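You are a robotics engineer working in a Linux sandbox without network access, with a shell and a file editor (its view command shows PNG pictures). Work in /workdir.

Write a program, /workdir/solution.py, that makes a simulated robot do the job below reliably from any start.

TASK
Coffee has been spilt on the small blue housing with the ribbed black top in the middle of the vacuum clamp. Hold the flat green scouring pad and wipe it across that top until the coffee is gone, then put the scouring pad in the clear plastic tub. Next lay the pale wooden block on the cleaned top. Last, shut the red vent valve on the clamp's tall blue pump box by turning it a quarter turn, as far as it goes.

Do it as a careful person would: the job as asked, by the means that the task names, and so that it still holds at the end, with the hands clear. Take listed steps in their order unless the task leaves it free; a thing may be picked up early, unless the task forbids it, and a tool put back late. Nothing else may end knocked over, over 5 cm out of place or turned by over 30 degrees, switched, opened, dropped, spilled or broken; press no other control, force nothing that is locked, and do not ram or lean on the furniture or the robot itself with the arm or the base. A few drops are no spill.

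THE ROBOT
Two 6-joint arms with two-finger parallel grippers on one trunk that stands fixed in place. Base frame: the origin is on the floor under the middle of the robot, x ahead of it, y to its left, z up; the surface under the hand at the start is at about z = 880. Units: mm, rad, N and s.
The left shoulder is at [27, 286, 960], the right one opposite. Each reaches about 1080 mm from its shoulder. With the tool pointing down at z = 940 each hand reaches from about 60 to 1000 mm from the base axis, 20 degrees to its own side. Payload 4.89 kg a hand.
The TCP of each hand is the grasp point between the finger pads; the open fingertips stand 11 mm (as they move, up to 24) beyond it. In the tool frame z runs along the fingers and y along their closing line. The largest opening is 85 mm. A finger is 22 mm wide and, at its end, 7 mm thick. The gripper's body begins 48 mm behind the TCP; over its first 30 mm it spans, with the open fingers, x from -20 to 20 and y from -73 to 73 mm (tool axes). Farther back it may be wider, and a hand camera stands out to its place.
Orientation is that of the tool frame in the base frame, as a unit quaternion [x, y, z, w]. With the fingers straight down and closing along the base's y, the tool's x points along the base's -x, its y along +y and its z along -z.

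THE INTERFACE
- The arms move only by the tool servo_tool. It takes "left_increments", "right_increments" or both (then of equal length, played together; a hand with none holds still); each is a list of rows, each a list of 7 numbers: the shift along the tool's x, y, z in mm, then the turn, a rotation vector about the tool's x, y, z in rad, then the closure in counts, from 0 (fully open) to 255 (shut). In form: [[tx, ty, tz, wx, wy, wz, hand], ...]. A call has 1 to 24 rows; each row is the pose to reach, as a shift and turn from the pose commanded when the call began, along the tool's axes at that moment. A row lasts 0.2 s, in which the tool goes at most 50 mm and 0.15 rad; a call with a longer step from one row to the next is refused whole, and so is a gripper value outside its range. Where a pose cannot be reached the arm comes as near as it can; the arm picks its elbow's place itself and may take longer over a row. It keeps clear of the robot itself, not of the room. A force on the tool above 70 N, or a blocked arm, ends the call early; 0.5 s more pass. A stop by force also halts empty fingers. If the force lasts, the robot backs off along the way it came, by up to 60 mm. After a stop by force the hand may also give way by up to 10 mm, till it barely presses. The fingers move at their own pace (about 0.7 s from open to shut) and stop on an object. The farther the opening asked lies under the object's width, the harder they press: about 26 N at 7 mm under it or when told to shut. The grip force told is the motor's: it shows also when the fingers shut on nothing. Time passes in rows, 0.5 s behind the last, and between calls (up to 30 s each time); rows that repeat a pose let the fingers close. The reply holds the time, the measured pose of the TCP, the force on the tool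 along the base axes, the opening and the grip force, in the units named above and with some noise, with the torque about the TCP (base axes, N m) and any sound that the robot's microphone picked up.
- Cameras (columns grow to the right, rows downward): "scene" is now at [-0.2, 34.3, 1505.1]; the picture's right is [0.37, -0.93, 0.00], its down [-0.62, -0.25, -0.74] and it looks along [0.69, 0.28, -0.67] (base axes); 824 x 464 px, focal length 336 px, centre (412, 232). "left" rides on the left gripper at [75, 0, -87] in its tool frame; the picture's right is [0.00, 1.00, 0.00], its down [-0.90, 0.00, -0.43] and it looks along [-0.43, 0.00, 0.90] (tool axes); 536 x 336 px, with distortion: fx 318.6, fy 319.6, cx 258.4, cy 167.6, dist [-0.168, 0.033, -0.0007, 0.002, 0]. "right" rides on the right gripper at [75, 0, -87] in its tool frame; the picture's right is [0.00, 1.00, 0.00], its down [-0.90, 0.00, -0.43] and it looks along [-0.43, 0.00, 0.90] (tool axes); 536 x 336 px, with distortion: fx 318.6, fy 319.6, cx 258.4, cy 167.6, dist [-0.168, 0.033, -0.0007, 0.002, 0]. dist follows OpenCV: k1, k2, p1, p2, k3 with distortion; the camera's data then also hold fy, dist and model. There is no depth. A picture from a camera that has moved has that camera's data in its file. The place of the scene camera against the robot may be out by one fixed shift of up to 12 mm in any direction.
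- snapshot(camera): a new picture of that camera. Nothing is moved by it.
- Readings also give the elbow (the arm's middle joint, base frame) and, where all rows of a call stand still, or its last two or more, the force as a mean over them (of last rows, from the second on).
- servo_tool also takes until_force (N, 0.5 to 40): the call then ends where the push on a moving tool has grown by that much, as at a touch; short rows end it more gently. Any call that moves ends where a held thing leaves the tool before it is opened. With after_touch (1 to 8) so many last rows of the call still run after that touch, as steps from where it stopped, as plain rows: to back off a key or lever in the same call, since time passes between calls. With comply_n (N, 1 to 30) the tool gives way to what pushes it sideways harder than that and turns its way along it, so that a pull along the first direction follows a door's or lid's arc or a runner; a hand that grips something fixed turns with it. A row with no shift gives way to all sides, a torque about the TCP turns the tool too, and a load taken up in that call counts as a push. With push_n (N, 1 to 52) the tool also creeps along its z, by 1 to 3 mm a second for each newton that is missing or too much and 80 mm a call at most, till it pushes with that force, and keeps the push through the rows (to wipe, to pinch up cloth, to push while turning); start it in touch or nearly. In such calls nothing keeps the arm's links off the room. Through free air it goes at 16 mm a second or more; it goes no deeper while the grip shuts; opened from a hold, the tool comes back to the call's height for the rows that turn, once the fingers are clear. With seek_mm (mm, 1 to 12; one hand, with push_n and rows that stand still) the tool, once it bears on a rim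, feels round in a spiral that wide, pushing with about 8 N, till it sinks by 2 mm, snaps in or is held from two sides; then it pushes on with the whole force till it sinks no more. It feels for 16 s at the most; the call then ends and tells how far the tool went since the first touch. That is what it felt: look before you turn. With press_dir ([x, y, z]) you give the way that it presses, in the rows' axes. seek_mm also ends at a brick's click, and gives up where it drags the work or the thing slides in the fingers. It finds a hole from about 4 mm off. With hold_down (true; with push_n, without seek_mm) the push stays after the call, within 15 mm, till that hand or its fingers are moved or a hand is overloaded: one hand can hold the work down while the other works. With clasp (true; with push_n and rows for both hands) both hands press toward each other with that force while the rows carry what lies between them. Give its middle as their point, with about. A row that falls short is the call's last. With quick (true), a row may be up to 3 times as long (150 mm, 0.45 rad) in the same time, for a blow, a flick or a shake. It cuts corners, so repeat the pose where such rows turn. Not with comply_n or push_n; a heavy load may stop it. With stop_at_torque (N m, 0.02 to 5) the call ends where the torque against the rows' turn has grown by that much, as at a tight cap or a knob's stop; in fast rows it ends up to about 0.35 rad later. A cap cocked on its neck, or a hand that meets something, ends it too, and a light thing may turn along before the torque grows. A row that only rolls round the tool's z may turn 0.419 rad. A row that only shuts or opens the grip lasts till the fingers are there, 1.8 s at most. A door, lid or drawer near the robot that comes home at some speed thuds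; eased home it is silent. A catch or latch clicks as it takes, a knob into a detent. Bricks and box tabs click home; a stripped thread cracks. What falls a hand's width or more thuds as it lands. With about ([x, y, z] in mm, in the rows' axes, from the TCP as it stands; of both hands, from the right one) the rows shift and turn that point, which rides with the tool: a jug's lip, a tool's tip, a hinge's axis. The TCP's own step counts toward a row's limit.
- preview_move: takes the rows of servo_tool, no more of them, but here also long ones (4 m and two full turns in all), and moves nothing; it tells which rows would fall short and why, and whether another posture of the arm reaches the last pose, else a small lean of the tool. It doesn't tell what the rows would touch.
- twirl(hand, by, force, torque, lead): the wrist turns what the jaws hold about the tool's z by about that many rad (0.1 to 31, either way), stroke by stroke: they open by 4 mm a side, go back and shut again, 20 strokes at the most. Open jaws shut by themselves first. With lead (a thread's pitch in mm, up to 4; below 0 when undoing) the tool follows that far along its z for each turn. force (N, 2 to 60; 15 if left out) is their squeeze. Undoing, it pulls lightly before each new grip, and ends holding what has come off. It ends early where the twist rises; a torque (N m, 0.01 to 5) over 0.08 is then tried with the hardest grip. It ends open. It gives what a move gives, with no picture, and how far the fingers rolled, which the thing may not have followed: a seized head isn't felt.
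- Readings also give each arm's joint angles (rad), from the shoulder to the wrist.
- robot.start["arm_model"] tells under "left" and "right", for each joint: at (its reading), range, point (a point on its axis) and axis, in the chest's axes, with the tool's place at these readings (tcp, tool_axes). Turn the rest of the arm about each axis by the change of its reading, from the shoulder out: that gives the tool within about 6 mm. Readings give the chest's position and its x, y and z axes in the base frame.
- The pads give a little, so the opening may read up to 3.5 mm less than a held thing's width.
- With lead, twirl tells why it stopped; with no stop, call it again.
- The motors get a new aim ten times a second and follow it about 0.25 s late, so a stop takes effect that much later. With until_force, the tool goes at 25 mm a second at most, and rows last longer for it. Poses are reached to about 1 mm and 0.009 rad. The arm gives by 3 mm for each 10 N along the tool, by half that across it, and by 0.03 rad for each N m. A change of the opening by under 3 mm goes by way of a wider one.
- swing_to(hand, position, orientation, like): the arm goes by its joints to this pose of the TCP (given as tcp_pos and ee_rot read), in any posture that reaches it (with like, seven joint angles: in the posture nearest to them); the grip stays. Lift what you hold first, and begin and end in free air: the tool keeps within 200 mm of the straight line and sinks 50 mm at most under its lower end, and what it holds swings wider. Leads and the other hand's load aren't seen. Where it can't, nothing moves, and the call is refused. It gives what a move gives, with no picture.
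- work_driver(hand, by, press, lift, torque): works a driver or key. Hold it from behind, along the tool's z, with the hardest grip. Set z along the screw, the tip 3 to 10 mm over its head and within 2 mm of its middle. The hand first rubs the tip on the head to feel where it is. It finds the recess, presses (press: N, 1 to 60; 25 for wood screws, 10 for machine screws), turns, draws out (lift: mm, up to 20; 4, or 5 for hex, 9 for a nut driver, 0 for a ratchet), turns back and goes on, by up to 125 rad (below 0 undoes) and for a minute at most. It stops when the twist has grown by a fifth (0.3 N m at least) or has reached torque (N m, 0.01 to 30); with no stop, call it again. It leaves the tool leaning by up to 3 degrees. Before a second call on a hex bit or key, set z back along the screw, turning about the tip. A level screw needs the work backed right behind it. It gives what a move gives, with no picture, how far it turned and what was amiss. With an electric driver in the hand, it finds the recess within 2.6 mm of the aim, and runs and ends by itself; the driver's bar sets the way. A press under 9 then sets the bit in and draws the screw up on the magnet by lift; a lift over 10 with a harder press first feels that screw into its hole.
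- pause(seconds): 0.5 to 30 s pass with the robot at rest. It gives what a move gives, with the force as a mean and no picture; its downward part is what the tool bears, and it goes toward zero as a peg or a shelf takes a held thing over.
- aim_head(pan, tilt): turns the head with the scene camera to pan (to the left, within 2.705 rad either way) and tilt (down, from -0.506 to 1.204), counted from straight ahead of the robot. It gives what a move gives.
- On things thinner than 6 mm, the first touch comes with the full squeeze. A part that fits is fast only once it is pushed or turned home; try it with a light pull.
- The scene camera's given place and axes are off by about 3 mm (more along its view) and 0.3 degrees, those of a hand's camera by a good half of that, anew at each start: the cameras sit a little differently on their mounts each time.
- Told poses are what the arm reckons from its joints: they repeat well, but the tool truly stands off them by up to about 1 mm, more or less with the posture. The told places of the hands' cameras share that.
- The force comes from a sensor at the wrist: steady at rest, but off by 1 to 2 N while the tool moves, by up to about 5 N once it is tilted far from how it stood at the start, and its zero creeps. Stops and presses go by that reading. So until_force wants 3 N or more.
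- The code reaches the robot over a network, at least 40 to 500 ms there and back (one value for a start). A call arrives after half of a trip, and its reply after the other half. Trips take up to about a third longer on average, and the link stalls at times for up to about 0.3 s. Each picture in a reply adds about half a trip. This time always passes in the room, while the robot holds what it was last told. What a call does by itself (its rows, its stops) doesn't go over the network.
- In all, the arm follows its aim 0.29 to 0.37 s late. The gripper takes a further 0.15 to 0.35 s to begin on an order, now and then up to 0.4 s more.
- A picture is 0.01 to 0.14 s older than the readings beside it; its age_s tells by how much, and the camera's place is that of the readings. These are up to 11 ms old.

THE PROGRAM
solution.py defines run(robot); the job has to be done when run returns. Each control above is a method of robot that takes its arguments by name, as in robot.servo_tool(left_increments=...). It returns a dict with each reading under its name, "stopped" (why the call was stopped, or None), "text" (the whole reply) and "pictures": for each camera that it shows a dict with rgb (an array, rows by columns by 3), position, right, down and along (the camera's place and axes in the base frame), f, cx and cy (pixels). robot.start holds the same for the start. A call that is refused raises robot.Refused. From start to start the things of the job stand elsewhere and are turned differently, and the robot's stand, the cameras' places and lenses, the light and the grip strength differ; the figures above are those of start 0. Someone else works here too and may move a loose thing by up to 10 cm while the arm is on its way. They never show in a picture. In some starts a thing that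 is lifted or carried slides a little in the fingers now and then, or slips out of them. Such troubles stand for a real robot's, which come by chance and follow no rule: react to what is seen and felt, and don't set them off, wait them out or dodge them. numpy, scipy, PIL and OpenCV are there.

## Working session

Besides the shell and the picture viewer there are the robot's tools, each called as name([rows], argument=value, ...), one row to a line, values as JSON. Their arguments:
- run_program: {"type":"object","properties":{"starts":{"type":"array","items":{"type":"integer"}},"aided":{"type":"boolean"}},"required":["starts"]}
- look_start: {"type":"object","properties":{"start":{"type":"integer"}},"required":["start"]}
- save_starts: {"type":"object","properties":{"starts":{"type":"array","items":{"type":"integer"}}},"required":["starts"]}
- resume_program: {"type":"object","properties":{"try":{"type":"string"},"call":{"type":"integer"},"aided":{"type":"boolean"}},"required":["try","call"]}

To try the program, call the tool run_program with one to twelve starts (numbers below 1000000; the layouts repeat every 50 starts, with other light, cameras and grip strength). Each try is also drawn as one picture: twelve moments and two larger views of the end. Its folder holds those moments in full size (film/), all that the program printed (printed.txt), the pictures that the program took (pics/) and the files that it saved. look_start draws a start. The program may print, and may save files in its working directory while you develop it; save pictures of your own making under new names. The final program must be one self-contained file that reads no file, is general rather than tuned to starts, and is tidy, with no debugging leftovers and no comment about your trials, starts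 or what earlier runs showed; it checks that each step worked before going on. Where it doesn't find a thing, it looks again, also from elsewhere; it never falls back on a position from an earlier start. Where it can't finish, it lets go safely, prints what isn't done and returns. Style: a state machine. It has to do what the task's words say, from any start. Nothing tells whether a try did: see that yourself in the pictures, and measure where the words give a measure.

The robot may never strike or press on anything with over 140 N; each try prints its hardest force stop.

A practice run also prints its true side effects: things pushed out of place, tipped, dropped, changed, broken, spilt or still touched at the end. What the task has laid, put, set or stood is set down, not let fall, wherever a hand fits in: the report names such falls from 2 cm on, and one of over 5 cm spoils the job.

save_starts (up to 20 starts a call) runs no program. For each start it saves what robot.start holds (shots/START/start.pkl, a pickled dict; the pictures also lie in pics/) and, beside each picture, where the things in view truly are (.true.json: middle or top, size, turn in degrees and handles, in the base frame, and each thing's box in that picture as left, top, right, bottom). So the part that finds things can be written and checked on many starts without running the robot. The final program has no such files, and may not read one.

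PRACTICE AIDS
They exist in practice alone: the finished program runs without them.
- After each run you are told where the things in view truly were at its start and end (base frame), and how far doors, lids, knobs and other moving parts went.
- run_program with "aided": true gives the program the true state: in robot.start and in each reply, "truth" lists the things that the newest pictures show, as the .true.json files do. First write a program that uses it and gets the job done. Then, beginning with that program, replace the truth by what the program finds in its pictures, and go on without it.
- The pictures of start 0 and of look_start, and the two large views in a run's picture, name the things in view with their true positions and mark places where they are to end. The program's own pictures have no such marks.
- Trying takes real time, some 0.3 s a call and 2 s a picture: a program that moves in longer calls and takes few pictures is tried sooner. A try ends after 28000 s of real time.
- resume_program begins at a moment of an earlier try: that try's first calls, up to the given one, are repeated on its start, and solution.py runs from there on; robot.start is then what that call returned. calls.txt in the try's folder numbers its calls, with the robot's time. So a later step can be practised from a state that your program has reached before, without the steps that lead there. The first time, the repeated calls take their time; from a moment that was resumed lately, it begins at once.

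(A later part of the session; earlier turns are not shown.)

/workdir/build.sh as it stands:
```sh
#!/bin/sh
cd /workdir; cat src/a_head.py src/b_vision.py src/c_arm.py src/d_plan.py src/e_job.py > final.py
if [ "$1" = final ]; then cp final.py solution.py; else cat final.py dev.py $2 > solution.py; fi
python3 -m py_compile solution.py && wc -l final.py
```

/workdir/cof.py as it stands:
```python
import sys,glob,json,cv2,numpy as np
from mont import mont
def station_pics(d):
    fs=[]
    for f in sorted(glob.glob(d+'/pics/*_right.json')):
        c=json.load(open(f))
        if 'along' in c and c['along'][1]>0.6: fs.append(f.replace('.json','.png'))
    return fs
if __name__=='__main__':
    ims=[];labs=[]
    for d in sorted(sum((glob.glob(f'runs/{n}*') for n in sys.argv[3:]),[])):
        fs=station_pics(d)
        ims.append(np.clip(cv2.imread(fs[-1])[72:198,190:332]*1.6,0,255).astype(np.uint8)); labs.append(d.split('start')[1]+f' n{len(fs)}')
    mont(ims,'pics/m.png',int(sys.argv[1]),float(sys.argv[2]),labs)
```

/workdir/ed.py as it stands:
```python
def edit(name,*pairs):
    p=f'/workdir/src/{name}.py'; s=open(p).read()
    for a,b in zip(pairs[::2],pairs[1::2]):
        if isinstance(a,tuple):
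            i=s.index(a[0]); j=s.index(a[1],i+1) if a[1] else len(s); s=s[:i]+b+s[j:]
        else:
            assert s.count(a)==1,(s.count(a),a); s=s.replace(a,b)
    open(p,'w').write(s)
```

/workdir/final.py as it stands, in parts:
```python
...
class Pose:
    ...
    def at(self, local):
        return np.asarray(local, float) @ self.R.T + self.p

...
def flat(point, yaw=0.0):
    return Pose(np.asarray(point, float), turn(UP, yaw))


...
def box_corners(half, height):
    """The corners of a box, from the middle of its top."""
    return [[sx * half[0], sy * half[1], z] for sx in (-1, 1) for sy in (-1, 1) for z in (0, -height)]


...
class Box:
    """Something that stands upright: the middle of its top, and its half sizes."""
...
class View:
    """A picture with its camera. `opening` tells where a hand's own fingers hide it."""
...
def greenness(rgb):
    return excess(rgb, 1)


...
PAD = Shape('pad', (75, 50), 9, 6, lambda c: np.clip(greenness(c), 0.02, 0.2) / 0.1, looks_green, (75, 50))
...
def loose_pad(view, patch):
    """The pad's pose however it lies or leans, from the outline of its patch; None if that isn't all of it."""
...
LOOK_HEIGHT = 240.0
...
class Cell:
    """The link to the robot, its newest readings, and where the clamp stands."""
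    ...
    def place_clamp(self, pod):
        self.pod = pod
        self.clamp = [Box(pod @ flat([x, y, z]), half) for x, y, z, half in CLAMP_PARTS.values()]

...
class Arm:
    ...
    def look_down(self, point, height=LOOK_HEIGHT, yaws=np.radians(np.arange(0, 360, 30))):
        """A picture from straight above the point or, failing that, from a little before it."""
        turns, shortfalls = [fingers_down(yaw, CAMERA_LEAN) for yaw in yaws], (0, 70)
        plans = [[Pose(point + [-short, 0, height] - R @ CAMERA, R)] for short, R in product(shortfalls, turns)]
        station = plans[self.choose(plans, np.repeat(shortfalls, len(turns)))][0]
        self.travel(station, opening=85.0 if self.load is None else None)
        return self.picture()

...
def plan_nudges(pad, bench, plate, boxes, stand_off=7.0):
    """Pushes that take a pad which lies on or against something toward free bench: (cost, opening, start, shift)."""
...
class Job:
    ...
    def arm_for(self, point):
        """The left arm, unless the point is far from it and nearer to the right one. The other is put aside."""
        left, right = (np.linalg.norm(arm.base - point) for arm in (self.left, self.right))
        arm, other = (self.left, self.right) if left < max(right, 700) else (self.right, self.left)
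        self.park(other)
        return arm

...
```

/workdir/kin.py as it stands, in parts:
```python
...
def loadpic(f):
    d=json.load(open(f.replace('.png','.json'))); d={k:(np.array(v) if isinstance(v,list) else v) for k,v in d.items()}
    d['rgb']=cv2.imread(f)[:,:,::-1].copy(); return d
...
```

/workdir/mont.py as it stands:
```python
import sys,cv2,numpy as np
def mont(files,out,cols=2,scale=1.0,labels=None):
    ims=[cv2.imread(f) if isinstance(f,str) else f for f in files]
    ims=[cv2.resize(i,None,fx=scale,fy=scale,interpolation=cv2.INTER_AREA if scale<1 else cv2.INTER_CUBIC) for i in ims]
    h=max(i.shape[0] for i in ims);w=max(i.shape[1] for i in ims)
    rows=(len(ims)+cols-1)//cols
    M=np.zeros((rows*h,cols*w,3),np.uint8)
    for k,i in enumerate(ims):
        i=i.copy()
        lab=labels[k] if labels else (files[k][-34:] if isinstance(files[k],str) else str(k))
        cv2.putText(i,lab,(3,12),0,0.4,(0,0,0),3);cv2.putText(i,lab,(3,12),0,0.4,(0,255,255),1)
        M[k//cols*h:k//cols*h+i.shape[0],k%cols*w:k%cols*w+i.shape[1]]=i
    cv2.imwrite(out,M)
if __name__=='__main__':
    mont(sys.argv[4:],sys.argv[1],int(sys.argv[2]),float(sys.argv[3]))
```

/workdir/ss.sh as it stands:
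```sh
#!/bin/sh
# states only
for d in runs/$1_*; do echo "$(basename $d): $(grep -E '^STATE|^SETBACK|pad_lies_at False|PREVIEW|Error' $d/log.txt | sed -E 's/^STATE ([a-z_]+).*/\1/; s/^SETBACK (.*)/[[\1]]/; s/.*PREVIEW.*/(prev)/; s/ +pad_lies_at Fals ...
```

run_program(starts=[210,211,212,213,214,215,216,217,218,219,220,221])

```text
start 210: the program ran to its end; ended at 288 s after 139 calls; force stops 0; side effects: none; picture: runs/042_start210/film.png
truly, at the start (base frame, mm): scouring pad middle [412.0, 103.0, 885.0], turned -61.0 degrees; plastic drip tub middle [488.0, 481.0, 905.0], turned -65.0 degrees; pine offcut middle [773.0, 57.0, 898.0], turned 115.0 degrees; vacuum clamp pod top [558.0, -160.0, 965.0], turned -90.0 degrees; vacuum clamp vent valve middle [823.0, -210.0, 1061.0], turned to 90.0 degrees (shut 0.0, open 90.0); vacuum clamp switch middle [383.0, -80.0, 916.0], slid to 0.0 (shut 0.0, open 14.0)
truly, at the end (base frame, mm): scouring pad middle [486.0, 485.0, 911.0], turned -62.0 degrees; plastic drip tub middle [490.0, 483.0, 905.0], turned -64.0 degrees; pine offcut middle [555.0, -160.0, 983.0], turned -180.0 degrees; vacuum clamp pod top [558.0, -160.0, 965.0], turned -90.0 degrees; vacuum clamp vent valve middle [823.0, -210.0, 1061.0], turned to -0.0 degrees (shut 0.0, open 90.0); bare fibreboard door middle [558.0, -674.0, 925.0], turned -88.0 degrees; bare fibreboard door middle [558.0, -672.0, 907.0], turned -89.0 degrees
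truly, parts that move: vacuum clamp vent valve turns from 0 (shut) to 90 (open) degrees: 90 at the start, -0 to 90 on the way, -0 at the end; vacuum clamp switch slides from 0 (shut) to 14 (open) mm: 0 at the start, 0 to 0 on the way, 0 at the end; cabinet hinge arm turns from 0 (shut) to 100 (open) degrees: -0 at the start, -0 to -0 on the way, -0 at the end; cabinet hinge arm turns from 0 (shut) to 100 (open) degrees: -0 at the start, -0 to -0 on the way, -0 at the end; cabinet hinge arm turns from 0 (shut) to 100 (open) degrees: -0 at the start, -0 to -0 on the way, -0 at the end; cabinet hinge arm turns from 0 (shut) to 100 (open) degrees: -0 at the start, -0 to -0 on the way, -0 at the end; cabinet hinge arm turns from 0 (shut) to 100 (open) degrees: -0 at the start, -0 to -0 on the way, -0 at the end; cabinet hinge arm turns from 0 (shut) to 100 (open) degrees: -0 at the start, -0 to -0 on the way, -0 at the end
lay_block: it slipped out of the left hand
The job is done.

start 211: the program ran to its end; ended at 318 s after 128 calls; force stops 0; side effects: none; picture: runs/042_start211/film.png
truly, at the start (base frame, mm): scouring pad middle [346.0, 114.0, 885.0], turned -35.0 degrees; plastic drip tub middle [533.0, 530.0, 905.0], turned 20.0 degrees; pine offcut middle [527.0, 117.0, 898.0], turned 114.0 degrees; vacuum clamp pod top [508.0, -210.0, 965.0], turned -90.0 degrees; vacuum clamp vent valve middle [773.0, -260.0, 1061.0], turned to 90.0 degrees (shut 0.0, open 90.0); vacuum clamp switch middle [333.0, -130.0, 916.0], slid to 0.0 (shut 0.0, open 14.0)
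truly, at the end (base frame, mm): scouring pad middle [542.0, 530.0, 912.0], turned 17.0 degrees; plastic drip tub middle [533.0, 531.0, 905.0], turned 20.0 degrees; pine offcut middle [508.0, -211.0, 983.0], turned -180.0 degrees; vacuum clamp pod top [508.0, -210.0, 965.0], turned -90.0 degrees; vacuum clamp vent valve middle [773.0, -260.0, 1061.0], turned to -0.0 degrees (shut 0.0, open 90.0); bare fibreboard door middle [508.0, -724.0, 925.0], turned -88.0 degrees; bare fibreboard door middle [508.0, -722.0, 907.0], turned -89.0 degrees
truly, parts that move: vacuum clamp vent valve turns from 0 (shut) to 90 (open) degrees: 90 at the start, -0 to 90 on the way, -0 at the end; vacuum clamp switch slides from 0 (shut) to 14 (open) mm: 0 at the start, 0 to 0 on the way, 0 at the end; cabinet hinge arm turns from 0 (shut) to 100 (open) degrees: -0 at the start, -0 to -0 on the way, -0 at the end; cabinet hinge arm turns from 0 (shut) to 100 (open) degrees: -0 at the start, -0 to -0 on the way, -0 at the end; cabinet hinge arm turns from 0 (shut) to 100 (open) degrees: -0 at the start, -0 to -0 on the way, -0 at the end; cabinet hinge arm turns from 0 (shut) to 100 (open) degrees: -0 at the start, -0 to -0 on the way, -0 at the end; cabinet hinge arm turns from 0 (shut) to 100 (open) degrees: -0 at the start, -0 to -0 on the way, -0 at the end; cabinet hinge arm turns from 0 (shut) to 100 (open) degrees: -0 at the start, -0 to -0 on the way, -0 at the end
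The job is done.

start 212: the program ran to its end; ended at 347 s after 162 calls; force stops 0; side effects: none; picture: runs/042_start212/film.png
truly, at the start (base frame, mm): scouring pad middle [391.0, 111.0, 885.0], turned -103.0 degrees; plastic drip tub middle [426.0, 315.0, 905.0], turned -159.0 degrees; pine offcut middle [790.0, -76.0, 898.0], turned -5.0 degrees; vacuum clamp pod top [458.0, -260.0, 965.0], turned -90.0 degrees; vacuum clamp vent valve middle [723.0, -310.0, 1061.0], turned to 90.0 degrees (shut 0.0, open 90.0); vacuum clamp switch middle [283.0, -180.0, 916.0], slid to 0.0 (shut 0.0, open 14.0)
truly, at the end (base frame, mm): scouring pad middle [419.0, 313.0, 912.0], turned 25.0 degrees; plastic drip tub middle [425.0, 319.0, 905.0], turned -157.0 degrees; pine offcut middle [459.0, -259.0, 983.0], turned 0.0 degrees; vacuum clamp pod top [458.0, -260.0, 965.0], turned -90.0 degrees; vacuum clamp vent valve middle [723.0, -310.0, 1061.0], turned to -0.0 degrees (shut 0.0, open 90.0); cabinet hinge arm middle [712.0, 350.0, 904.0], turned to -0.0 degrees (shut 0.0, open 100.0); bare fibreboard door middle [458.0, -774.0, 925.0], turned -88.0 degrees; cabinet hinge arm middle [712.0, 249.0, 904.0], turned to -0.0 degrees (shut 0.0, open 100.0)
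truly, parts that move: vacuum clamp vent valve turns from 0 (shut) to 90 (open) degrees: 90 at the start, -0 to 90 on the way, -0 at the end; vacuum clamp switch slides from 0 (shut) to 14 (open) mm: 0 at the start, 0 to 0 on the way, 0 at the end; cabinet hinge arm turns from 0 (shut) to 100 (open) degrees: -0 at the start, -0 to -0 on the way, -0 at the end; cabinet hinge arm turns from 0 (shut) to 100 (open) degrees: -0 at the start, -0 to -0 on the way, -0 at the end; cabinet hinge arm turns from 0 (shut) to 100 (open) degrees: -0 at the start, -0 to -0 on the way, -0 at the end; cabinet hinge arm turns from 0 (shut) to 100 (open) degrees: -0 at the start, -0 to -0 on the way, -0 at the end; cabinet hinge arm turns from 0 (shut) to 100 (open) degrees: -0 at the start, -0 to -0 on the way, -0 at the end; cabinet hinge arm turns from 0 (shut) to 100 (open) degrees: -0 at the start, -0 to -0 on the way, -0 at the end
The job is done.

start 213: the program ran to its end; ended at 678 s after 408 calls; force stops 0; side effects: none; picture: runs/042_start213/film.png
truly, at the start (base frame, mm): scouring pad middle [353.0, 120.0, 885.0], turned -28.0 degrees; plastic drip tub middle [434.0, 543.0, 905.0], turned 22.0 degrees; pine offcut middle [659.0, 100.0, 898.0], turned -45.0 degrees; vacuum clamp pod top [458.0, -210.0, 965.0], turned -90.0 degrees; vacuum clamp vent valve middle [723.0, -260.0, 1061.0], turned to 90.0 degrees (shut 0.0, open 90.0); vacuum clamp switch middle [283.0, -130.0, 916.0], slid to 0.0 (shut 0.0, open 14.0)
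truly, at the end (base frame, mm): scouring pad middle [455.0, -108.0, 932.0], turned -180.0 degrees; plastic drip tub middle [434.0, 543.0, 905.0], turned 22.0 degrees; pine offcut middle [659.0, 100.0, 898.0], turned -45.0 degrees; vacuum clamp pod top [458.0, -210.0, 965.0], turned -90.0 degrees; vacuum clamp vent valve middle [723.0, -260.0, 1061.0], turned to 90.0 degrees (shut 0.0, open 90.0); bare fibreboard door middle [458.0, -724.0, 925.0], turned -88.0 degrees; bare fibreboard door middle [458.0, -722.0, 907.0], turned -89.0 degrees; cabinet hinge arm middle [712.0, 299.0, 904.0], turned to -0.0 degrees (shut 0.0, open 100.0); bare fibreboard door middle [458.0, -720.0, 889.0], turned -90.0 degrees; cabinet hinge arm middle [712.0, 400.0, 904.0], turned to -0.0 degrees (shut 0.0, open 100.0)
truly, parts that move: vacuum clamp vent valve turns from 0 (shut) to 90 (open) degrees: 90 at the start, 90 to 90 on the way, 90 at the end; vacuum clamp switch slides from 0 (shut) to 14 (open) mm: 0 at the start, 0 to 0 on the way, 0 at the end; cabinet hinge arm turns from 0 (shut) to 100 (open) degrees: -0 at the start, -0 to -0 on the way, -0 at the end; cabinet hinge arm turns from 0 (shut) to 100 (open) degrees: -0 at the start, -0 to -0 on the way, -0 at the end; cabinet hinge arm turns from 0 (shut) to 100 (open) degrees: -0 at the start, -0 to -0 on the way, -0 at the end; cabinet hinge arm turns from 0 (shut) to 100 (open) degrees: -0 at the start, -0 to -0 on the way, -0 at the end; cabinet hinge arm turns from 0 (shut) to 100 (open) degrees: -0 at the start, -0 to -0 on the way, -0 at the end; cabinet hinge arm turns from 0 (shut) to 100 (open) degrees: -0 at the start, -0 to -0 on the way, -0 at the end
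stow_pad: it slipped out of the left hand
find_pad: the pad is nowhere to be seen within reach
find_pad: the pad is nowhere to be seen within reach
find_pad: the pad is nowhere to be seen within reach
find_pad: the pad is nowhere to be seen within reach
Not done: putting the pad in the tub, laying the block on the top, shutting the vent valve

start 214: the program ran to its end; ended at 305 s after 134 calls; force stops 0; side effects: none; picture: runs/042_start214/film.png
truly, at the start (base frame, mm): scouring pad middle [360.0, 191.0, 885.0], turned 74.0 degrees; plastic drip tub middle [371.0, 413.0, 905.0], turned -74.0 degrees; pine offcut middle [543.0, 212.0, 898.0], turned 21.0 degrees; vacuum clamp pod top [458.0, -160.0, 965.0], turned -90.0 degrees; vacuum clamp vent valve middle [723.0, -210.0, 1061.0], turned to 90.0 degrees (shut 0.0, open 90.0); vacuum clamp switch middle [283.0, -80.0, 916.0], slid to 0.0 (shut 0.0, open 14.0)
truly, at the end (base frame, mm): scouring pad middle [377.0, 400.0, 913.0], turned 106.0 degrees; plastic drip tub middle [371.0, 417.0, 905.0], turned -75.0 degrees; pine offcut middle [458.0, -161.0, 983.0], turned 0.0 degrees; vacuum clamp pod top [458.0, -160.0, 965.0], turned -90.0 degrees; vacuum clamp vent valve middle [723.0, -210.0, 1061.0], turned to 0.0 degrees (shut 0.0, open 90.0); bare fibreboard door middle [458.0, -674.0, 925.0], turned -88.0 degrees; bare fibreboard door middle [458.0, -672.0, 907.0], turned -89.0 degrees; bare fibreboard door middle [458.0, -670.0, 889.0], turned -90.0 degrees; cabinet hinge arm middle [712.0, 349.0, 904.0], turned to -0.0 degrees (shut 0.0, open 100.0)
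truly, parts that move: vacuum clamp vent valve turns from 0 (shut) to 90 (open) degrees: 90 at the start, -0 to 90 on the way, 0 at the end; vacuum clamp switch slides from 0 (shut) to 14 (open) mm: 0 at the start, 0 to 0 on the way, 0 at the end; cabinet hinge arm turns from 0 (shut) to 100 (open) degrees: -0 at the start, -0 to -0 on the way, -0 at the end; cabinet hinge arm turns from 0 (shut) to 100 (open) degrees: -0 at the start, -0 to -0 on the way, -0 at the end; cabinet hinge arm turns from 0 (shut) to 100 (open) degrees: -0 at the start, -0 to -0 on the way, -0 at the end; cabinet hinge arm turns from 0 (shut) to 100 (open) degrees: -0 at the start, -0 to -0 on the way, -0 at the end; cabinet hinge arm turns from 0 (shut) to 100 (open) degrees: -0 at the start, -0 to -0 on the way, -0 at the end; cabinet hinge arm turns from 0 (shut) to 100 (open) degrees: -0 at the start, -0 to -0 on the way, -0 at the end
The job is done.

start 215: the program ran to its end; ended at 269 s after 128 calls; force stops 0; side effects: none; picture: runs/042_start215/film.png
truly, at the start (base frame, mm): scouring pad middle [393.0, 240.0, 885.0], turned -26.0 degrees; plastic drip tub middle [512.0, 436.0, 905.0], turned 0.0 degrees; pine offcut middle [651.0, 49.0, 898.0], turned -7.0 degrees; vacuum clamp pod top [558.0, -210.0, 965.0], turned -90.0 degrees; vacuum clamp vent valve middle [823.0, -260.0, 1061.0], turned to 90.0 degrees (shut 0.0, open 90.0); vacuum clamp switch middle [383.0, -130.0, 916.0], slid to 0.0 (shut 0.0, open 14.0)
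truly, at the end (base frame, mm): scouring pad middle [502.0, 437.0, 912.0], turned 5.0 degrees; plastic drip tub middle [512.0, 441.0, 905.0], turned 2.0 degrees; pine offcut middle [558.0, -210.0, 983.0], turned 0.0 degrees; vacuum clamp pod top [558.0, -210.0, 965.0], turned -90.0 degrees; vacuum clamp vent valve middle [823.0, -260.0, 1061.0], turned to 0.0 degrees (shut 0.0, open 90.0); bare fibreboard door middle [558.0, -724.0, 925.0], turned -88.0 degrees
truly, parts that move: vacuum clamp vent valve turns from 0 (shut) to 90 (open) degrees: 90 at the start, -0 to 90 on the way, 0 at the end; vacuum clamp switch slides from 0 (shut) to 14 (open) mm: 0 at the start, 0 to 0 on the way, 0 at the end; cabinet hinge arm turns from 0 (shut) to 100 (open) degrees: -0 at the start, -0 to -0 on the way, -0 at the end; cabinet hinge arm turns from 0 (shut) to 100 (open) degrees: -0 at the start, -0 to -0 on the way, -0 at the end; cabinet hinge arm turns from 0 (shut) to 100 (open) degrees: -0 at the start, -0 to -0 on the way, -0 at the end; cabinet hinge arm turns from 0 (shut) to 100 (open) degrees: -0 at the start, -0 to -0 on the way, -0 at the end; cabinet hinge arm turns from 0 (shut) to 100 (open) degrees: -0 at the start, -0 to -0 on the way, -0 at the end; cabinet hinge arm turns from 0 (shut) to 100 (open) degrees: -0 at the start, -0 to -0 on the way, -0 at the end
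The job is done.

start 216: the program ran to its end; ended at 278 s after 128 calls; force stops 0; side effects: none; picture: runs/042_start216/film.png
truly, at the start (base frame, mm): scouring pad middle [396.0, 33.0, 885.0], turned -87.0 degrees; plastic drip tub middle [408.0, 398.0, 905.0], turned 68.0 degrees; pine offcut middle [615.0, 144.0, 898.0], turned -151.0 degrees; vacuum clamp pod top [558.0, -210.0, 965.0], turned -90.0 degrees; vacuum clamp switch middle [383.0, -130.0, 916.0], slid to 0.0 (shut 0.0, open 14.0)
truly, at the end (base frame, mm): scouring pad middle [406.0, 392.0, 912.0], turned 71.0 degrees; plastic drip tub middle [406.0, 399.0, 905.0], turned 68.0 degrees; pine offcut middle [557.0, -210.0, 983.0], turned 180.0 degrees; vacuum clamp pod top [558.0, -210.0, 965.0], turned -90.0 degrees; vacuum clamp vent valve middle [823.0, -260.0, 1061.0], turned to 0.0 degrees (shut 0.0, open 90.0); bare fibreboard door middle [558.0, -724.0, 925.0], turned -88.0 degrees
truly, parts that move: vacuum clamp switch slides from 0 (shut) to 14 (open) mm: 0 at the start, 0 to 0 on the way, 0 at the end; vacuum clamp vent valve turns from 0 (shut) to 90 (open) degrees: 90 at the start, 0 to 90 on the way, 0 at the end; cabinet hinge arm turns from 0 (shut) to 100 (open) degrees: -0 at the start, -0 to -0 on the way, -0 at the end; cabinet hinge arm turns from 0 (shut) to 100 (open) degrees: -0 at the start, -0 to -0 on the way, -0 at the end; cabinet hinge arm turns from 0 (shut) to 100 (open) degrees: -0 at the start, -0 to -0 on the way, -0 at the end; cabinet hinge arm turns from 0 (shut) to 100 (open) degrees: -0 at the start, -0 to -0 on the way, -0 at the end; cabinet hinge arm turns from 0 (shut) to 100 (open) degrees: -0 at the start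, -0 to -0 on the way, -0 at the end; cabinet hinge arm turns from 0 (shut) to 100 (open) degrees: -0 at the start, -0 to -0 on the way, -0 at the end
The job is done.

start 217: the program ran to its end; ended at 270 s after 127 calls; force stops 0; side effects: none; picture: runs/042_start217/film.png
truly, at the start (base frame, mm): scouring pad middle [270.0, 92.0, 885.0], turned 90.0 degrees; plastic drip tub middle [495.0, 362.0, 905.0], turned -11.0 degrees; pine offcut middle [431.0, 110.0, 898.0], turned 51.0 degrees; vacuum clamp pod top [458.0, -260.0, 965.0], turned -90.0 degrees; vacuum clamp vent valve middle [723.0, -310.0, 1061.0], turned to 90.0 degrees (shut 0.0, open 90.0); vacuum clamp switch middle [283.0, -180.0, 916.0], slid to 0.0 (shut 0.0, open 14.0)
truly, at the end (base frame, mm): scouring pad middle [504.0, 360.0, 912.0], turned 166.0 degrees; plastic drip tub middle [496.0, 365.0, 905.0], turned -11.0 degrees; pine offcut middle [457.0, -260.0, 983.0], turned 0.0 degrees; vacuum clamp pod top [458.0, -260.0, 965.0], turned -90.0 degrees; vacuum clamp vent valve middle [723.0, -310.0, 1061.0], turned to -0.0 degrees (shut 0.0, open 90.0); cabinet hinge arm middle [712.0, 350.0, 904.0], turned to -0.0 degrees (shut 0.0, open 100.0); bare fibreboard door middle [458.0, -774.0, 925.0], turned -88.0 degrees; cabinet hinge arm middle [712.0, 249.0, 904.0], turned to -0.0 degrees (shut 0.0, open 100.0)
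truly, parts that move: vacuum clamp vent valve turns from 0 (shut) to 90 (open) degrees: 90 at the start, -0 to 90 on the way, -0 at the end; vacuum clamp switch slides from 0 (shut) to 14 (open) mm: 0 at the start, 0 to 0 on the way, 0 at the end; cabinet hinge arm turns from 0 (shut) to 100 (open) degrees: -0 at the start, -0 to -0 on the way, -0 at the end; cabinet hinge arm turns from 0 (shut) to 100 (open) degrees: -0 at the start, -0 to -0 on the way, -0 at the end; cabinet hinge arm turns from 0 (shut) to 100 (open) degrees: -0 at the start, -0 to -0 on the way, -0 at the end; cabinet hinge arm turns from 0 (shut) to 100 (open) degrees: -0 at the start, -0 to -0 on the way, -0 at the end; cabinet hinge arm turns from 0 (shut) to 100 (open) degrees: -0 at the start, -0 to -0 on the way, -0 at the end; cabinet hinge arm turns from 0 (shut) to 100 (open) degrees: -0 at the start, -0 to -0 on the way, -0 at the end
The job is done.

start 218: the program ran to its end; ended at 313 s after 151 calls; force stops 0; side effects: none; picture: runs/042_start218/film.png
truly, at the start (base frame, mm): scouring pad middle [475.0, 64.0, 885.0], turned 178.0 degrees; plastic drip tub middle [520.0, 557.0, 905.0], turned 8.0 degrees; pine offcut middle [491.0, 284.0, 898.0], turned -3.0 degrees; vacuum clamp pod top [508.0, -210.0, 965.0], turned -90.0 degrees; vacuum clamp vent valve middle [773.0, -260.0, 1061.0], turned to 90.0 degrees (shut 0.0, open 90.0); vacuum clamp switch middle [333.0, -130.0, 916.0], slid to 0.0 (shut 0.0, open 14.0); cabinet hinge arm middle [761.0, 300.0, 904.0], turned to -0.0 degrees (shut 0.0, open 100.0); cabinet hinge middle [761.0, 335.0, 891.0], turned -90.0 degrees; cabinet hinge arm middle [762.0, 401.0, 904.0], turned to -0.0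 degrees (shut 0.0, open 100.0); cabinet hinge middle [761.0, 436.0, 891.0], turned -89.0 degrees
truly, at the end (base frame, mm): scouring pad middle [501.0, 557.0, 914.0], turned -171.0 degrees; plastic drip tub middle [522.0, 560.0, 905.0], turned 9.0 degrees; pine offcut middle [512.0, -109.0, 908.0], turned 3.0 degrees; vacuum clamp pod top [508.0, -210.0, 965.0], turned -90.0 degrees; vacuum clamp vent valve middle [773.0, -260.0, 1061.0], turned to 90.0 degrees (shut 0.0, open 90.0); bare fibreboard door middle [508.0, -724.0, 925.0], turned -88.0 degrees; bare fibreboard door middle [508.0, -722.0, 907.0], turned -89.0 degrees
truly, parts that move: vacuum clamp vent valve turns from 0 (shut) to 90 (open) degrees: 90 at the start, 90 to 90 on the way, 90 at the end; vacuum clamp switch slides from 0 (shut) to 14 (open) mm: 0 at the start, 0 to 0 on the way, 0 at the end; cabinet hinge arm turns from 0 (shut) to 100 (open) degrees: -0 at the start, -0 to -0 on the way, -0 at the end; cabinet hinge arm turns from 0 (shut) to 100 (open) degrees: -0 at the start, -0 to -0 on the way, -0 at the end; cabinet hinge arm turns from 0 (shut) to 100 (open) degrees: -0 at the start, -0 to -0 on the way, -0 at the end; cabinet hinge arm turns from 0 (shut) to 100 (open) degrees: -0 at the start, -0 to -0 on the way, -0 at the end; cabinet hinge arm turns from 0 (shut) to 100 (open) degrees: -0 at the start, -0 to -0 on the way, -0 at the end; cabinet hinge arm turns from 0 (shut) to 100 (open) degrees: -0 at the start, -0 to -0 on the way, -0 at the end
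lay_block: it slipped out of the left hand
take_block: the fingers came down on something at the block
take_block: the fingers came down on something at the block
take_block: the fingers came down on something at the block
take_block: the fingers came down on something at the block
Not done: laying the block on the top, shutting the vent valve

start 219: the program ran to its end; ended at 276 s after 139 calls; force stops 0; side effects: none; picture: runs/042_start219/film.png
truly, at the start (base frame, mm): scouring pad middle [399.0, 164.0, 885.0], turned 34.0 degrees; plastic drip tub middle [492.0, 574.0, 905.0], turned 114.0 degrees; pine offcut middle [660.0, 37.0, 898.0], turned -14.0 degrees; vacuum clamp pod top [558.0, -210.0, 965.0], turned -90.0 degrees; vacuum clamp vent valve middle [823.0, -260.0, 1061.0], turned to 90.0 degrees (shut 0.0, open 90.0); vacuum clamp switch middle [383.0, -130.0, 916.0], slid to 0.0 (shut 0.0, open 14.0)
truly, at the end (base frame, mm): scouring pad middle [498.0, 558.0, 914.0], turned 114.0 degrees; plastic drip tub middle [490.0, 576.0, 905.0], turned 114.0 degrees; pine offcut middle [558.0, -209.0, 983.0], turned 0.0 degrees; vacuum clamp pod top [558.0, -210.0, 965.0], turned -90.0 degrees; vacuum clamp vent valve middle [823.0, -260.0, 1061.0], turned to -0.0 degrees (shut 0.0, open 90.0); bare fibreboard door middle [558.0, -724.0, 925.0], turned -88.0 degrees
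truly, parts that move: vacuum clamp vent valve turns from 0 (shut) to 90 (open) degrees: 90 at the start, 0 to 90 on the way, -0 at the end; vacuum clamp switch slides from 0 (shut) to 14 (open) mm: 0 at the start, 0 to 0 on the way, 0 at the end; cabinet hinge arm turns from 0 (shut) to 100 (open) degrees: -0 at the start, -0 to -0 on the way, -0 at the end; cabinet hinge arm turns from 0 (shut) to 100 (open) degrees: -0 at the start, -0 to -0 on the way, -0 at the end; cabinet hinge arm turns from 0 (shut) to 100 (open) degrees: -0 at the start, -0 to -0 on the way, -0 at the end; cabinet hinge arm turns from 0 (shut) to 100 (open) degrees: -0 at the start, -0 to -0 on the way, -0 at the end; cabinet hinge arm turns from 0 (shut) to 100 (open) degrees: -0 at the start, -0 to -0 on the way, -0 at the end; cabinet hinge arm turns from 0 (shut) to 100 (open) degrees: -0 at the start, -0 to -0 on the way, -0 at the end
The job is done.

start 220: the program ran to its end; ended at 287 s after 127 calls; force stops 0; side effects: none; picture: runs/042_start220/film.png
truly, at the start (base frame, mm): scouring pad middle [292.0, 253.0, 884.0], turned 126.0 degrees; plastic drip tub middle [486.0, 526.0, 905.0], turned 170.0 degrees; pine offcut middle [552.0, 119.0, 898.0], turned 143.0 degrees; vacuum clamp pod top [458.0, -160.0, 965.0], turned -90.0 degrees; vacuum clamp vent valve middle [723.0, -210.0, 1061.0], turned to 90.0 degrees (shut 0.0, open 90.0); vacuum clamp switch middle [283.0, -80.0, 916.0], slid to 0.0 (shut 0.0, open 14.0)
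truly, at the end (base frame, mm): scouring pad middle [477.0, 528.0, 912.0], turned 174.0 degrees; plastic drip tub middle [487.0, 529.0, 905.0], turned 171.0 degrees; pine offcut middle [457.0, -160.0, 983.0], turned -180.0 degrees; vacuum clamp pod top [458.0, -160.0, 965.0], turned -90.0 degrees; vacuum clamp vent valve middle [723.0, -210.0, 1061.0], turned to 0.1 degrees (shut 0.0, open 90.0); bare fibreboard door middle [458.0, -674.0, 925.0], turned -88.0 degrees; bare fibreboard door middle [458.0, -672.0, 907.0], turned -89.0 degrees; bare fibreboard door middle [458.0, -670.0, 889.0], turned -90.0 degrees; cabinet hinge arm middle [712.0, 349.0, 904.0], turned to -0.0 degrees (shut 0.0, open 100.0)
truly, parts that move: vacuum clamp vent valve turns from 0 (shut) to 90 (open) degrees: 90 at the start, 0 to 90 on the way, 0.1 at the end; vacuum clamp switch slides from 0 (shut) to 14 (open) mm: 0 at the start, 0 to 0 on the way, 0 at the end; cabinet hinge arm turns from 0 (shut) to 100 (open) degrees: -0 at the start, -0 to -0 on the way, -0 at the end; cabinet hinge arm turns from 0 (shut) to 100 (open) degrees: -0 at the start, -0 to -0 on the way, -0 at the end; cabinet hinge arm turns from 0 (shut) to 100 (open) degrees: -0 at the start, -0 to -0 on the way, -0 at the end; cabinet hinge arm turns from 0 (shut) to 100 (open) degrees: -0 at the start, -0 to -0 on the way, -0 at the end; cabinet hinge arm turns from 0 (shut) to 100 (open) degrees: -0 at the start, -0 to -0 on the way, -0 at the end; cabinet hinge arm turns from 0 (shut) to 100 (open) degrees: -0 at the start, -0 to -0 on the way, -0 at the end
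The job is done.

start 221: the program ran to its end; ended at 305 s after 133 calls; force stops 0; side effects: none; picture: runs/042_start221/film.png
truly, at the start (base frame, mm): scouring pad middle [580.0, 71.0, 885.0], turned 90.0 degrees; plastic drip tub middle [575.0, 379.0, 905.0], turned -46.0 degrees; pine offcut middle [826.0, 124.0, 898.0], turned 112.0 degrees; vacuum clamp pod top [558.0, -160.0, 965.0], turned -90.0 degrees; vacuum clamp vent valve middle [823.0, -210.0, 1061.0], turned to 90.0 degrees (shut 0.0, open 90.0); vacuum clamp switch middle [383.0, -80.0, 916.0], slid to 0.0 (shut 0.0, open 14.0)
truly, at the end (base frame, mm): scouring pad middle [582.0, 373.0, 912.0], turned 131.0 degrees; plastic drip tub middle [577.0, 381.0, 905.0], turned -46.0 degrees; pine offcut middle [558.0, -159.0, 983.0], turned 180.0 degrees; vacuum clamp pod top [558.0, -160.0, 965.0], turned -90.0 degrees; vacuum clamp vent valve middle [823.0, -210.0, 1061.0], turned to -0.0 degrees (shut 0.0, open 90.0); bare fibreboard door middle [558.0, -674.0, 925.0], turned -88.0 degrees; bare fibreboard door middle [558.0, -672.0, 907.0], turned -89.0 degrees
truly, parts that move: vacuum clamp vent valve turns from 0 (shut) to 90 (open) degrees: 90 at the start, -0 to 90 on the way, -0 at the end; vacuum clamp switch slides from 0 (shut) to 14 (open) mm: 0 at the start, 0 to 0 on the way, 0 at the end; cabinet hinge arm turns from 0 (shut) to 100 (open) degrees: -0 at the start, -0 to -0 on the way, -0 at the end; cabinet hinge arm turns from 0 (shut) to 100 (open) degrees: -0 at the start, -0 to -0 on the way, -0 at the end; cabinet hinge arm turns from 0 (shut) to 100 (open) degrees: -0 at the start, -0 to -0 on the way, -0 at the end; cabinet hinge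 arm turns from 0 (shut) to 100 (open) degrees: -0 at the start, -0 to -0 on the way, -0 at the end; cabinet hinge arm turns from 0 (shut) to 100 (open) degrees: -0 at the start, -0 to -0 on the way, -0 at the end; cabinet hinge arm turns from 0 (shut) to 100 (open) degrees: -0 at the start, -0 to -0 on the way, -0 at the end
The job is done.
```

```bash
cd /workdir && ./ss.sh 042 | cut -c1-200; sed -n '/STATE check_top/,$p' runs/042_start213/log.txt | head -20 | cut -c1-170; sed -n '/STATE lay_block/,$p' runs/042_start218/log.txt | grep -v None | head -22 | cut -c1-170; python3 - <<'EOF'
import glob
from PIL import Image
from cof import station_pics
last=station_pics('runs/042_start213')[-1]
A=[f for f in sorted(glob.glob('runs/042_start213/pics/*.png')) if f>last]
B=sorted(glob.glob('runs/042_start218/pics/*.png'))
print([a[-14:] for a in A[:8]],B[-2:])
im=Image.new('RGB',(1608,672))
for k,f in enumerate([A[0],A[1],next(a for a in A if 'scene' in a),A[4],B[-2],B[-1]]):
    a=Image.open(f)
    if 'scene' in f: a=a.crop((430,130,698,298)).resize((536,336),Image.BICUBIC)
    im.paste(a,((k%3)*536,(k//3)*336))
im.save('pics/m.png')
EOF
```

```text
042_start210: S T W TUB B [[SLIP]] B check_block V clear_hands 
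042_start211: S T W TUB B check_block V clear_hands 
042_start212: S S T W TUB find_block take_block B check_block V clear_hands 
042_start213: S T W stow_pad [[SLIP]] nb find_pad [[Setback the pad is nowhere to be seen within reach]] nb find_pad [[Setback the pad is nowhere to be seen within reach]] nb find_pad [[Setback the pa
042_start214: S T W TUB B check_block V clear_hands 
042_start215: S T W TUB B check_block V clear_hands 
042_start216: S T W TUB B check_block V clear_hands 
042_start217: S T W TUB B check_block V clear_hands 
042_start218: S T W TUB B [[SLIP]] find_block take_block [[Setback the fingers came down on something at the block]] find_block take_block [[Setback the fingers came down on something at the block]] f
042_start219: S T W TUB find_block take_block B check_block V clear_hands 
042_start220: S T W TUB B check_block V clear_hands 
042_start221: S T W TUB B check_block V clear_hands 
STATE check_top #80 t188.4
   #81 t189.8 l n2  [474.1, -57.3, 1062.3] F [0.6, -1.6, 0.8] w 3.5  
  #82 snap right pad  blk  tub 
  locate pad None  
  coffee_area 0
STATE stow_pad #82 t189.8
   #84 t191.9 l n24  [474.3, -57.3, 1062.2] F [0.5, -1.3, 0.7] w 0.0 row 1 (left hand): the held thing left the tool; the commanded p 
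SETBACK Dropped it slipped out of the left hand
STATE find_neighbours #84 t191.9
   #85 t196.2 r n16  [379.6, -520.1, 1279.6] F [-0.5, -0.1, -0.6] w 85.1  
   #87 t202.7 l n20  [657.1, 55.4, 1049.8] F [-1.0, -0.9, 0.5] w 85.1  
  #88 snap left pad  blk  tub 
  locate block (657.1,100.0,916.0) 135.5 q1.00 
   #90 t208.6 l n19  [468.7, 520.0, 1066.2] F [-0.7, -0.6, 1.1] w 85.1  
  #91 snap left pad  blk  tub 
  locate tub (432.6,542.1,930.0) 21.9 q1.00 
STATE find_pad #91 t208.6
   #93 t215.5 l n24  [494.4, -70.1, 1025.8] F [-0.3, -0.8, -0.3] w 85.1  
   #94 t217.0 l n2  [473.9, -101.5, 1022.9] F [-0.5, -1.3, -0.1] w 85.1  
  #95 snap left pad  blk  tub 
STATE lay_block #103 t224.7
   #105 t228.7 l n14  [508.9, -19.7, 1035.8] F [-0.2, 0.3, -1.7] w 60.1  
   #106 t231.4 l n7  [507.1, -207.9, 1037.8] F [0.2, 0.1, -0.6] w 0.0 row 7 (left hand): the held thing left the tool; the commanded p heard: thud stopped in row 7 (left 
SETBACK Dropped it slipped out of the left hand
STATE find_block #106 t231.4
   #107 t237.0 l n23  [501.1, 330.2, 1289.8] F [-0.2, 0.3, 0.1] w 0.0  
   #109 t241.9 r n18  [529.1, -169.9, 1049.5] F [-1.1, -0.4, 0.6] w 85.3  
  #110 snap right pad  blk  tub 
  locate block (511.5,-92.0,916.0) 0.2 q0.69 
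   #111 t247.7 r n18  [381.2, -520.6, 1279.4] F [0.0, 0.5, 0.5] w 85.3  
   #113 t253.4 l n17  [549.0, -69.3, 1049.3] F [0.0, -0.1, -0.5] w 85.3  
  #114 snap left pad  blk  tub 
  locate block (512.4,-109.4,926.0) 2.7 q0.97 
STATE take_block #114 t253.4
   #116 t256.9 l n6  [511.9, -109.3, 1034.6] F [-0.4, 0.1, -0.2] w 75.2  
   #117 t260.5 l n14 {'until_force': 5.0} [512.8, -109.8, 979.6] F [-0.7, 0.7, 1.7] w 75.2 row 14 (left hand): the force on the tool changed by as much as  
  #118 snap left pad  blk  tub 
  still_at block True q0.85 [-0.2 -0.2  0. ]
   #119 t262.2 l n13 {'until_force': 5.0} [513.0, -110.0, 979.5] F [-1.5, 0.9, 2.0] w 75.6 row 3 (left hand): the force on the tool changed by as much as w 
SETBACK Setback the fingers came down on something at the block
   #120 t264.2 l n5  [513.1, -109.8, 1033.1] F [-0.2, 0.1, -0.4] w 75.2  
STATE find_block #120 t264.2
['s/113_left.png', 's/116_left.png', 's/121_left.png', 's/124_left.png', 's/127_left.png', '/131_scene.png', 's/134_left.png', 's/137_left.png'] ['runs/042_start218/pics/177_left.png', 'runs/042_start218/pics/182_left.png']
```

View /workdir/pics/m.png

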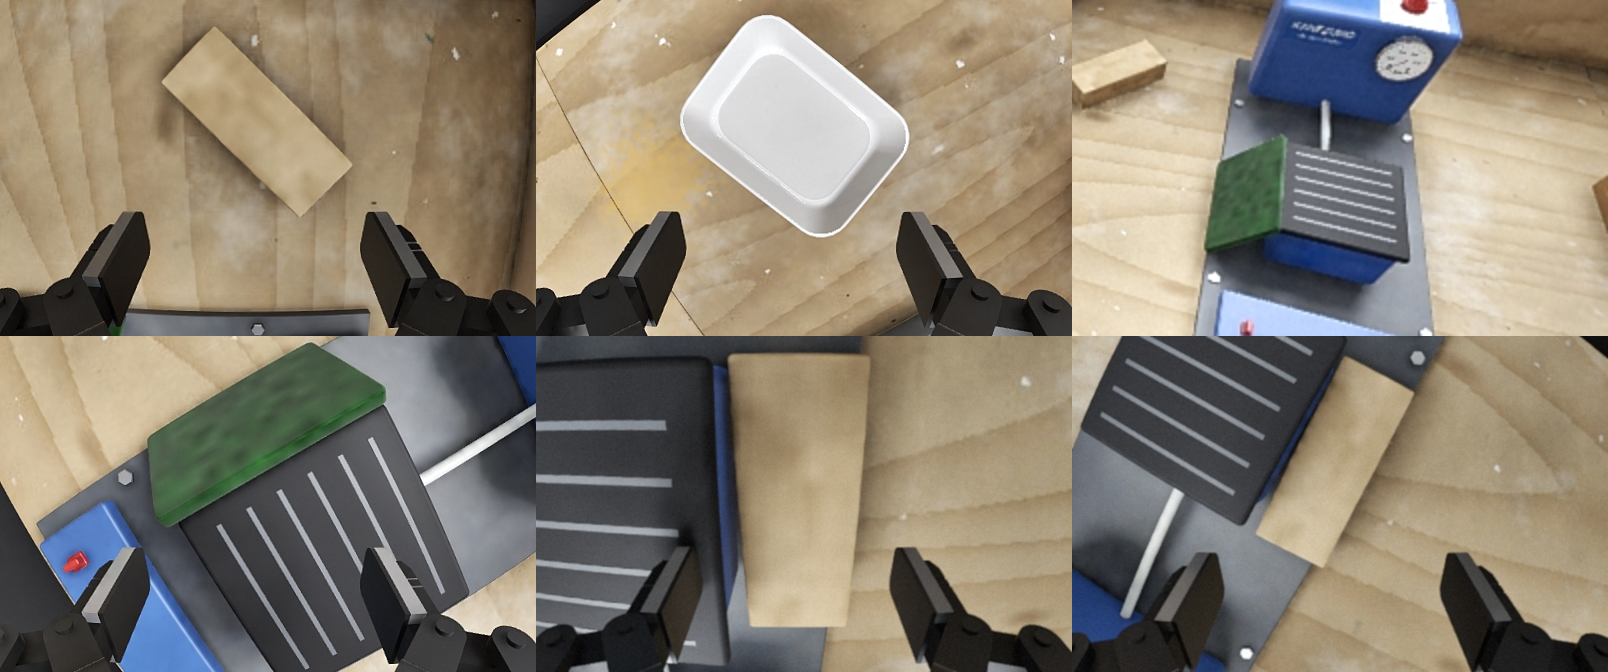

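```bash
cd /workdir && cat > t21.py <<'EOF'
from final import *
import final
from kin import loadpic
from mont import mont
ims=[]
for n in ('121_left','124_left','127_left','134_left'):
    c=loadpic(f'runs/042_start213/pics/{n}.png'); g=greenness(c['rgb'].astype(np.float32))
    im=c['rgb'][:,:,::-1].copy(); o=im.copy()
    o[g>0.02]=(255,0,0); o[g>0.04]=(0,0,255); o[g>0.07]=(0,255,255); o[g>0.1]=(0,255,0)
    ims+=[im,o]
mont(ims,'pics/m.png',4,0.7,['']*8)
EOF
python3 t21.py; grep loose_pad runs/042_start213/log.txt | sort | uniq -c
```

```text
      1   loose_pad (237.7,179.5,890.2) 152.4 tilt 1 ctr [238. 179. 886.] TRUE 
      1   loose_pad (351.1,119.7,888.8) 152.3 tilt 0 ctr [351. 120. 884.] TRUE 
     60   loose_pad None
```

View /workdir/pics/m.png

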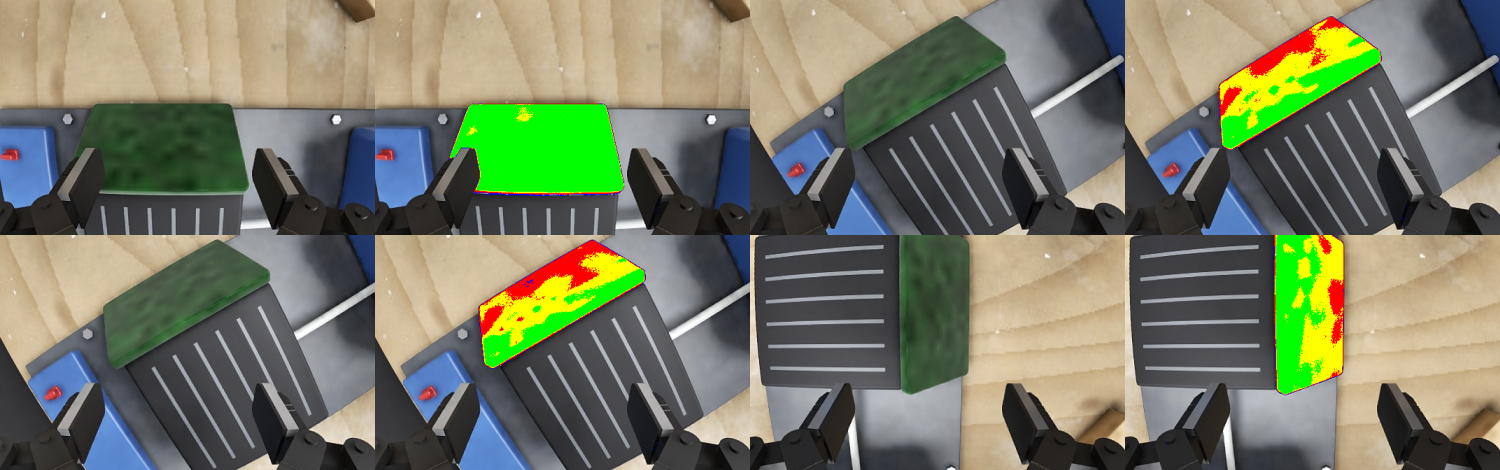

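```bash
cd /workdir && python3 - <<'EOF'
from ed import edit
edit('b_vision',
"def green_patch(view, middle, span, step):","def green_patch(view, middle, span, step, least=0.1):",
"ndimage.binary_opening(green > 0.1, np.ones((3, 3)))","ndimage.binary_opening(green > least, np.ones((3, 3)))")
edit('e_job',
'''            patch = green_patch(view, near, span, 0.8)
            pad = None if patch is None else loose_pad(view, patch)
''',
'''            patches = (green_patch(view, near, span, 0.8, green) for green in (0.1, 0.06, 0.03))    # aslant it looks grey
            pad = next(filter(None, (loose_pad(view, patch) for patch in patches if patch is not None)), None)
''',
'''        for _ in range(3):
            view = (arm or self.arm_for(guess.p)).look_down(guess.p)
''',
'''        pose = guess
        for _ in range(3):
            view = (arm or self.arm_for(guess.p)).look_down(guess.p, LOOK_HEIGHT + (0 if pose else 70))
''')
EOF
./build.sh dev; cat > t22.py <<'EOF'
from final import *
from kin import loadpic
import glob
np.set_printoptions(precision=1,suppress=True)
for f in sorted(glob.glob('runs/042_start213/pics/1[2-7]*_left.png')):
    v=View(loadpic(f),85); o=[]
    for g in (0.1,0.06,0.03):
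        p=green_patch(v,np.array([460,-100,889.]),(190,190),0.8,g); q=None if p is None else loose_pad(v,p)
        o.append(q and f'{q.at([0,0,-4.5])} n{q.R[:,2]*100}')
        if q: pad=q
    print(f[-12:],o)
c=Cell.__new__(Cell); c.place_clamp(flat([458,-210,965.])); bench=Box(flat([727,0,880]),(500,1500))
for n in sorted(plan_nudges(pad,bench,c.clamp[0],c.clamp),key=lambda n:n[0])[:6]: print(round(n[0],1),n[1],n[2].p,round(np.degrees(n[2].yaw)),n[3])
print(pad.at(box_corners(PAD.half,9))-c.pod.p)
EOF
python3 t22.py
```

```text
1545 final.py
121_left.png [None, None, None]
124_left.png [None, '[ 453.3 -105.6  923.3] n[ 1.9 80.3 59.6]', '[ 453.3 -105.7  924.6] n[ 1.2 79.4 60.8]']
127_left.png [None, '[ 452.5 -106.7  925. ] n[ 1.1 80.4 59.4]', '[ 452.6 -106.4  926.4] n[ 0.1 79.2 61. ]']
134_left.png [None, None, None]
137_left.png [None, None, None]
140_left.png [None, '[ 453.4 -110.1  922.6] n[ 2.6 79.6 60.4]', '[ 453.6 -109.8  923.7] n[ 1.7 78.3 62.1]']
144_left.png ['[ 452.3 -111.1  922.4] n[ 0.6 82.  57.2]', '[ 452.4 -111.   924.7] n[ 0.6 81.2 58.4]', '[ 452.6 -111.1  926.4] n[ 0.5 80.1 59.9]']
147_left.png [None, '[ 454.9 -109.5  923. ] n[ 1.3 80.4 59.5]', '[ 455.1 -109.4  923.8] n[ 1.4 79.9 60.2]']
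150_left.png [None, '[ 453.6 -110.6  924.8] n[ 1.1 80.4 59.5]', '[ 453.7 -110.5  926.3] n[ 0.5 79.7 60.5]']
153_left.png [None, '[ 453.6 -110.7  924.8] n[ 1.2 80.6 59.2]', '[ 453.7 -110.5  926.3] n[ 0.4 79.6 60.5]']
156_left.png [None, None, None]
160_left.png [None, None, None]
163_left.png [None, None, None]
166_left.png [None, '[ 454.9 -109.6  921.2] n[ 2.5 80.2 59.7]', '[ 455.1 -109.4  922.8] n[ 2.  79.3 60.9]']
171_left.png [None, None, None]
174_left.png [None, None, None]
177_left.png [None, None, None]
143.8 0.0 [ 362. -112.  946.] 179 [77.  -0.8  0. ]
143.8 0.0 [ 362. -112.  933.] -91 [77.  -0.8  0. ]
143.8 0.0 [ 362. -112.  946.] -1 [77.  -0.8  0. ]
143.8 0.0 [ 362. -112.  933.] 89 [77.  -0.8  0. ]
152.2 0.0 [ 548.2 -106.7  930.1] 89 [-37.    0.4   0. ]
152.2 0.0 [ 548.2 -106.7  930.1] -91 [-37.    0.4   0. ]
[[ 71.7 133.9 -80.5]
 [ 71.5 126.7 -86. ]
 [ 72.6  73.   -1.2]
 [ 72.5  65.9  -6.7]
 [-78.3 135.4 -77.6]
 [-78.4 128.2 -83.1]
 [-77.3  74.5   1.7]
 [-77.5  67.4  -3.8]]
```

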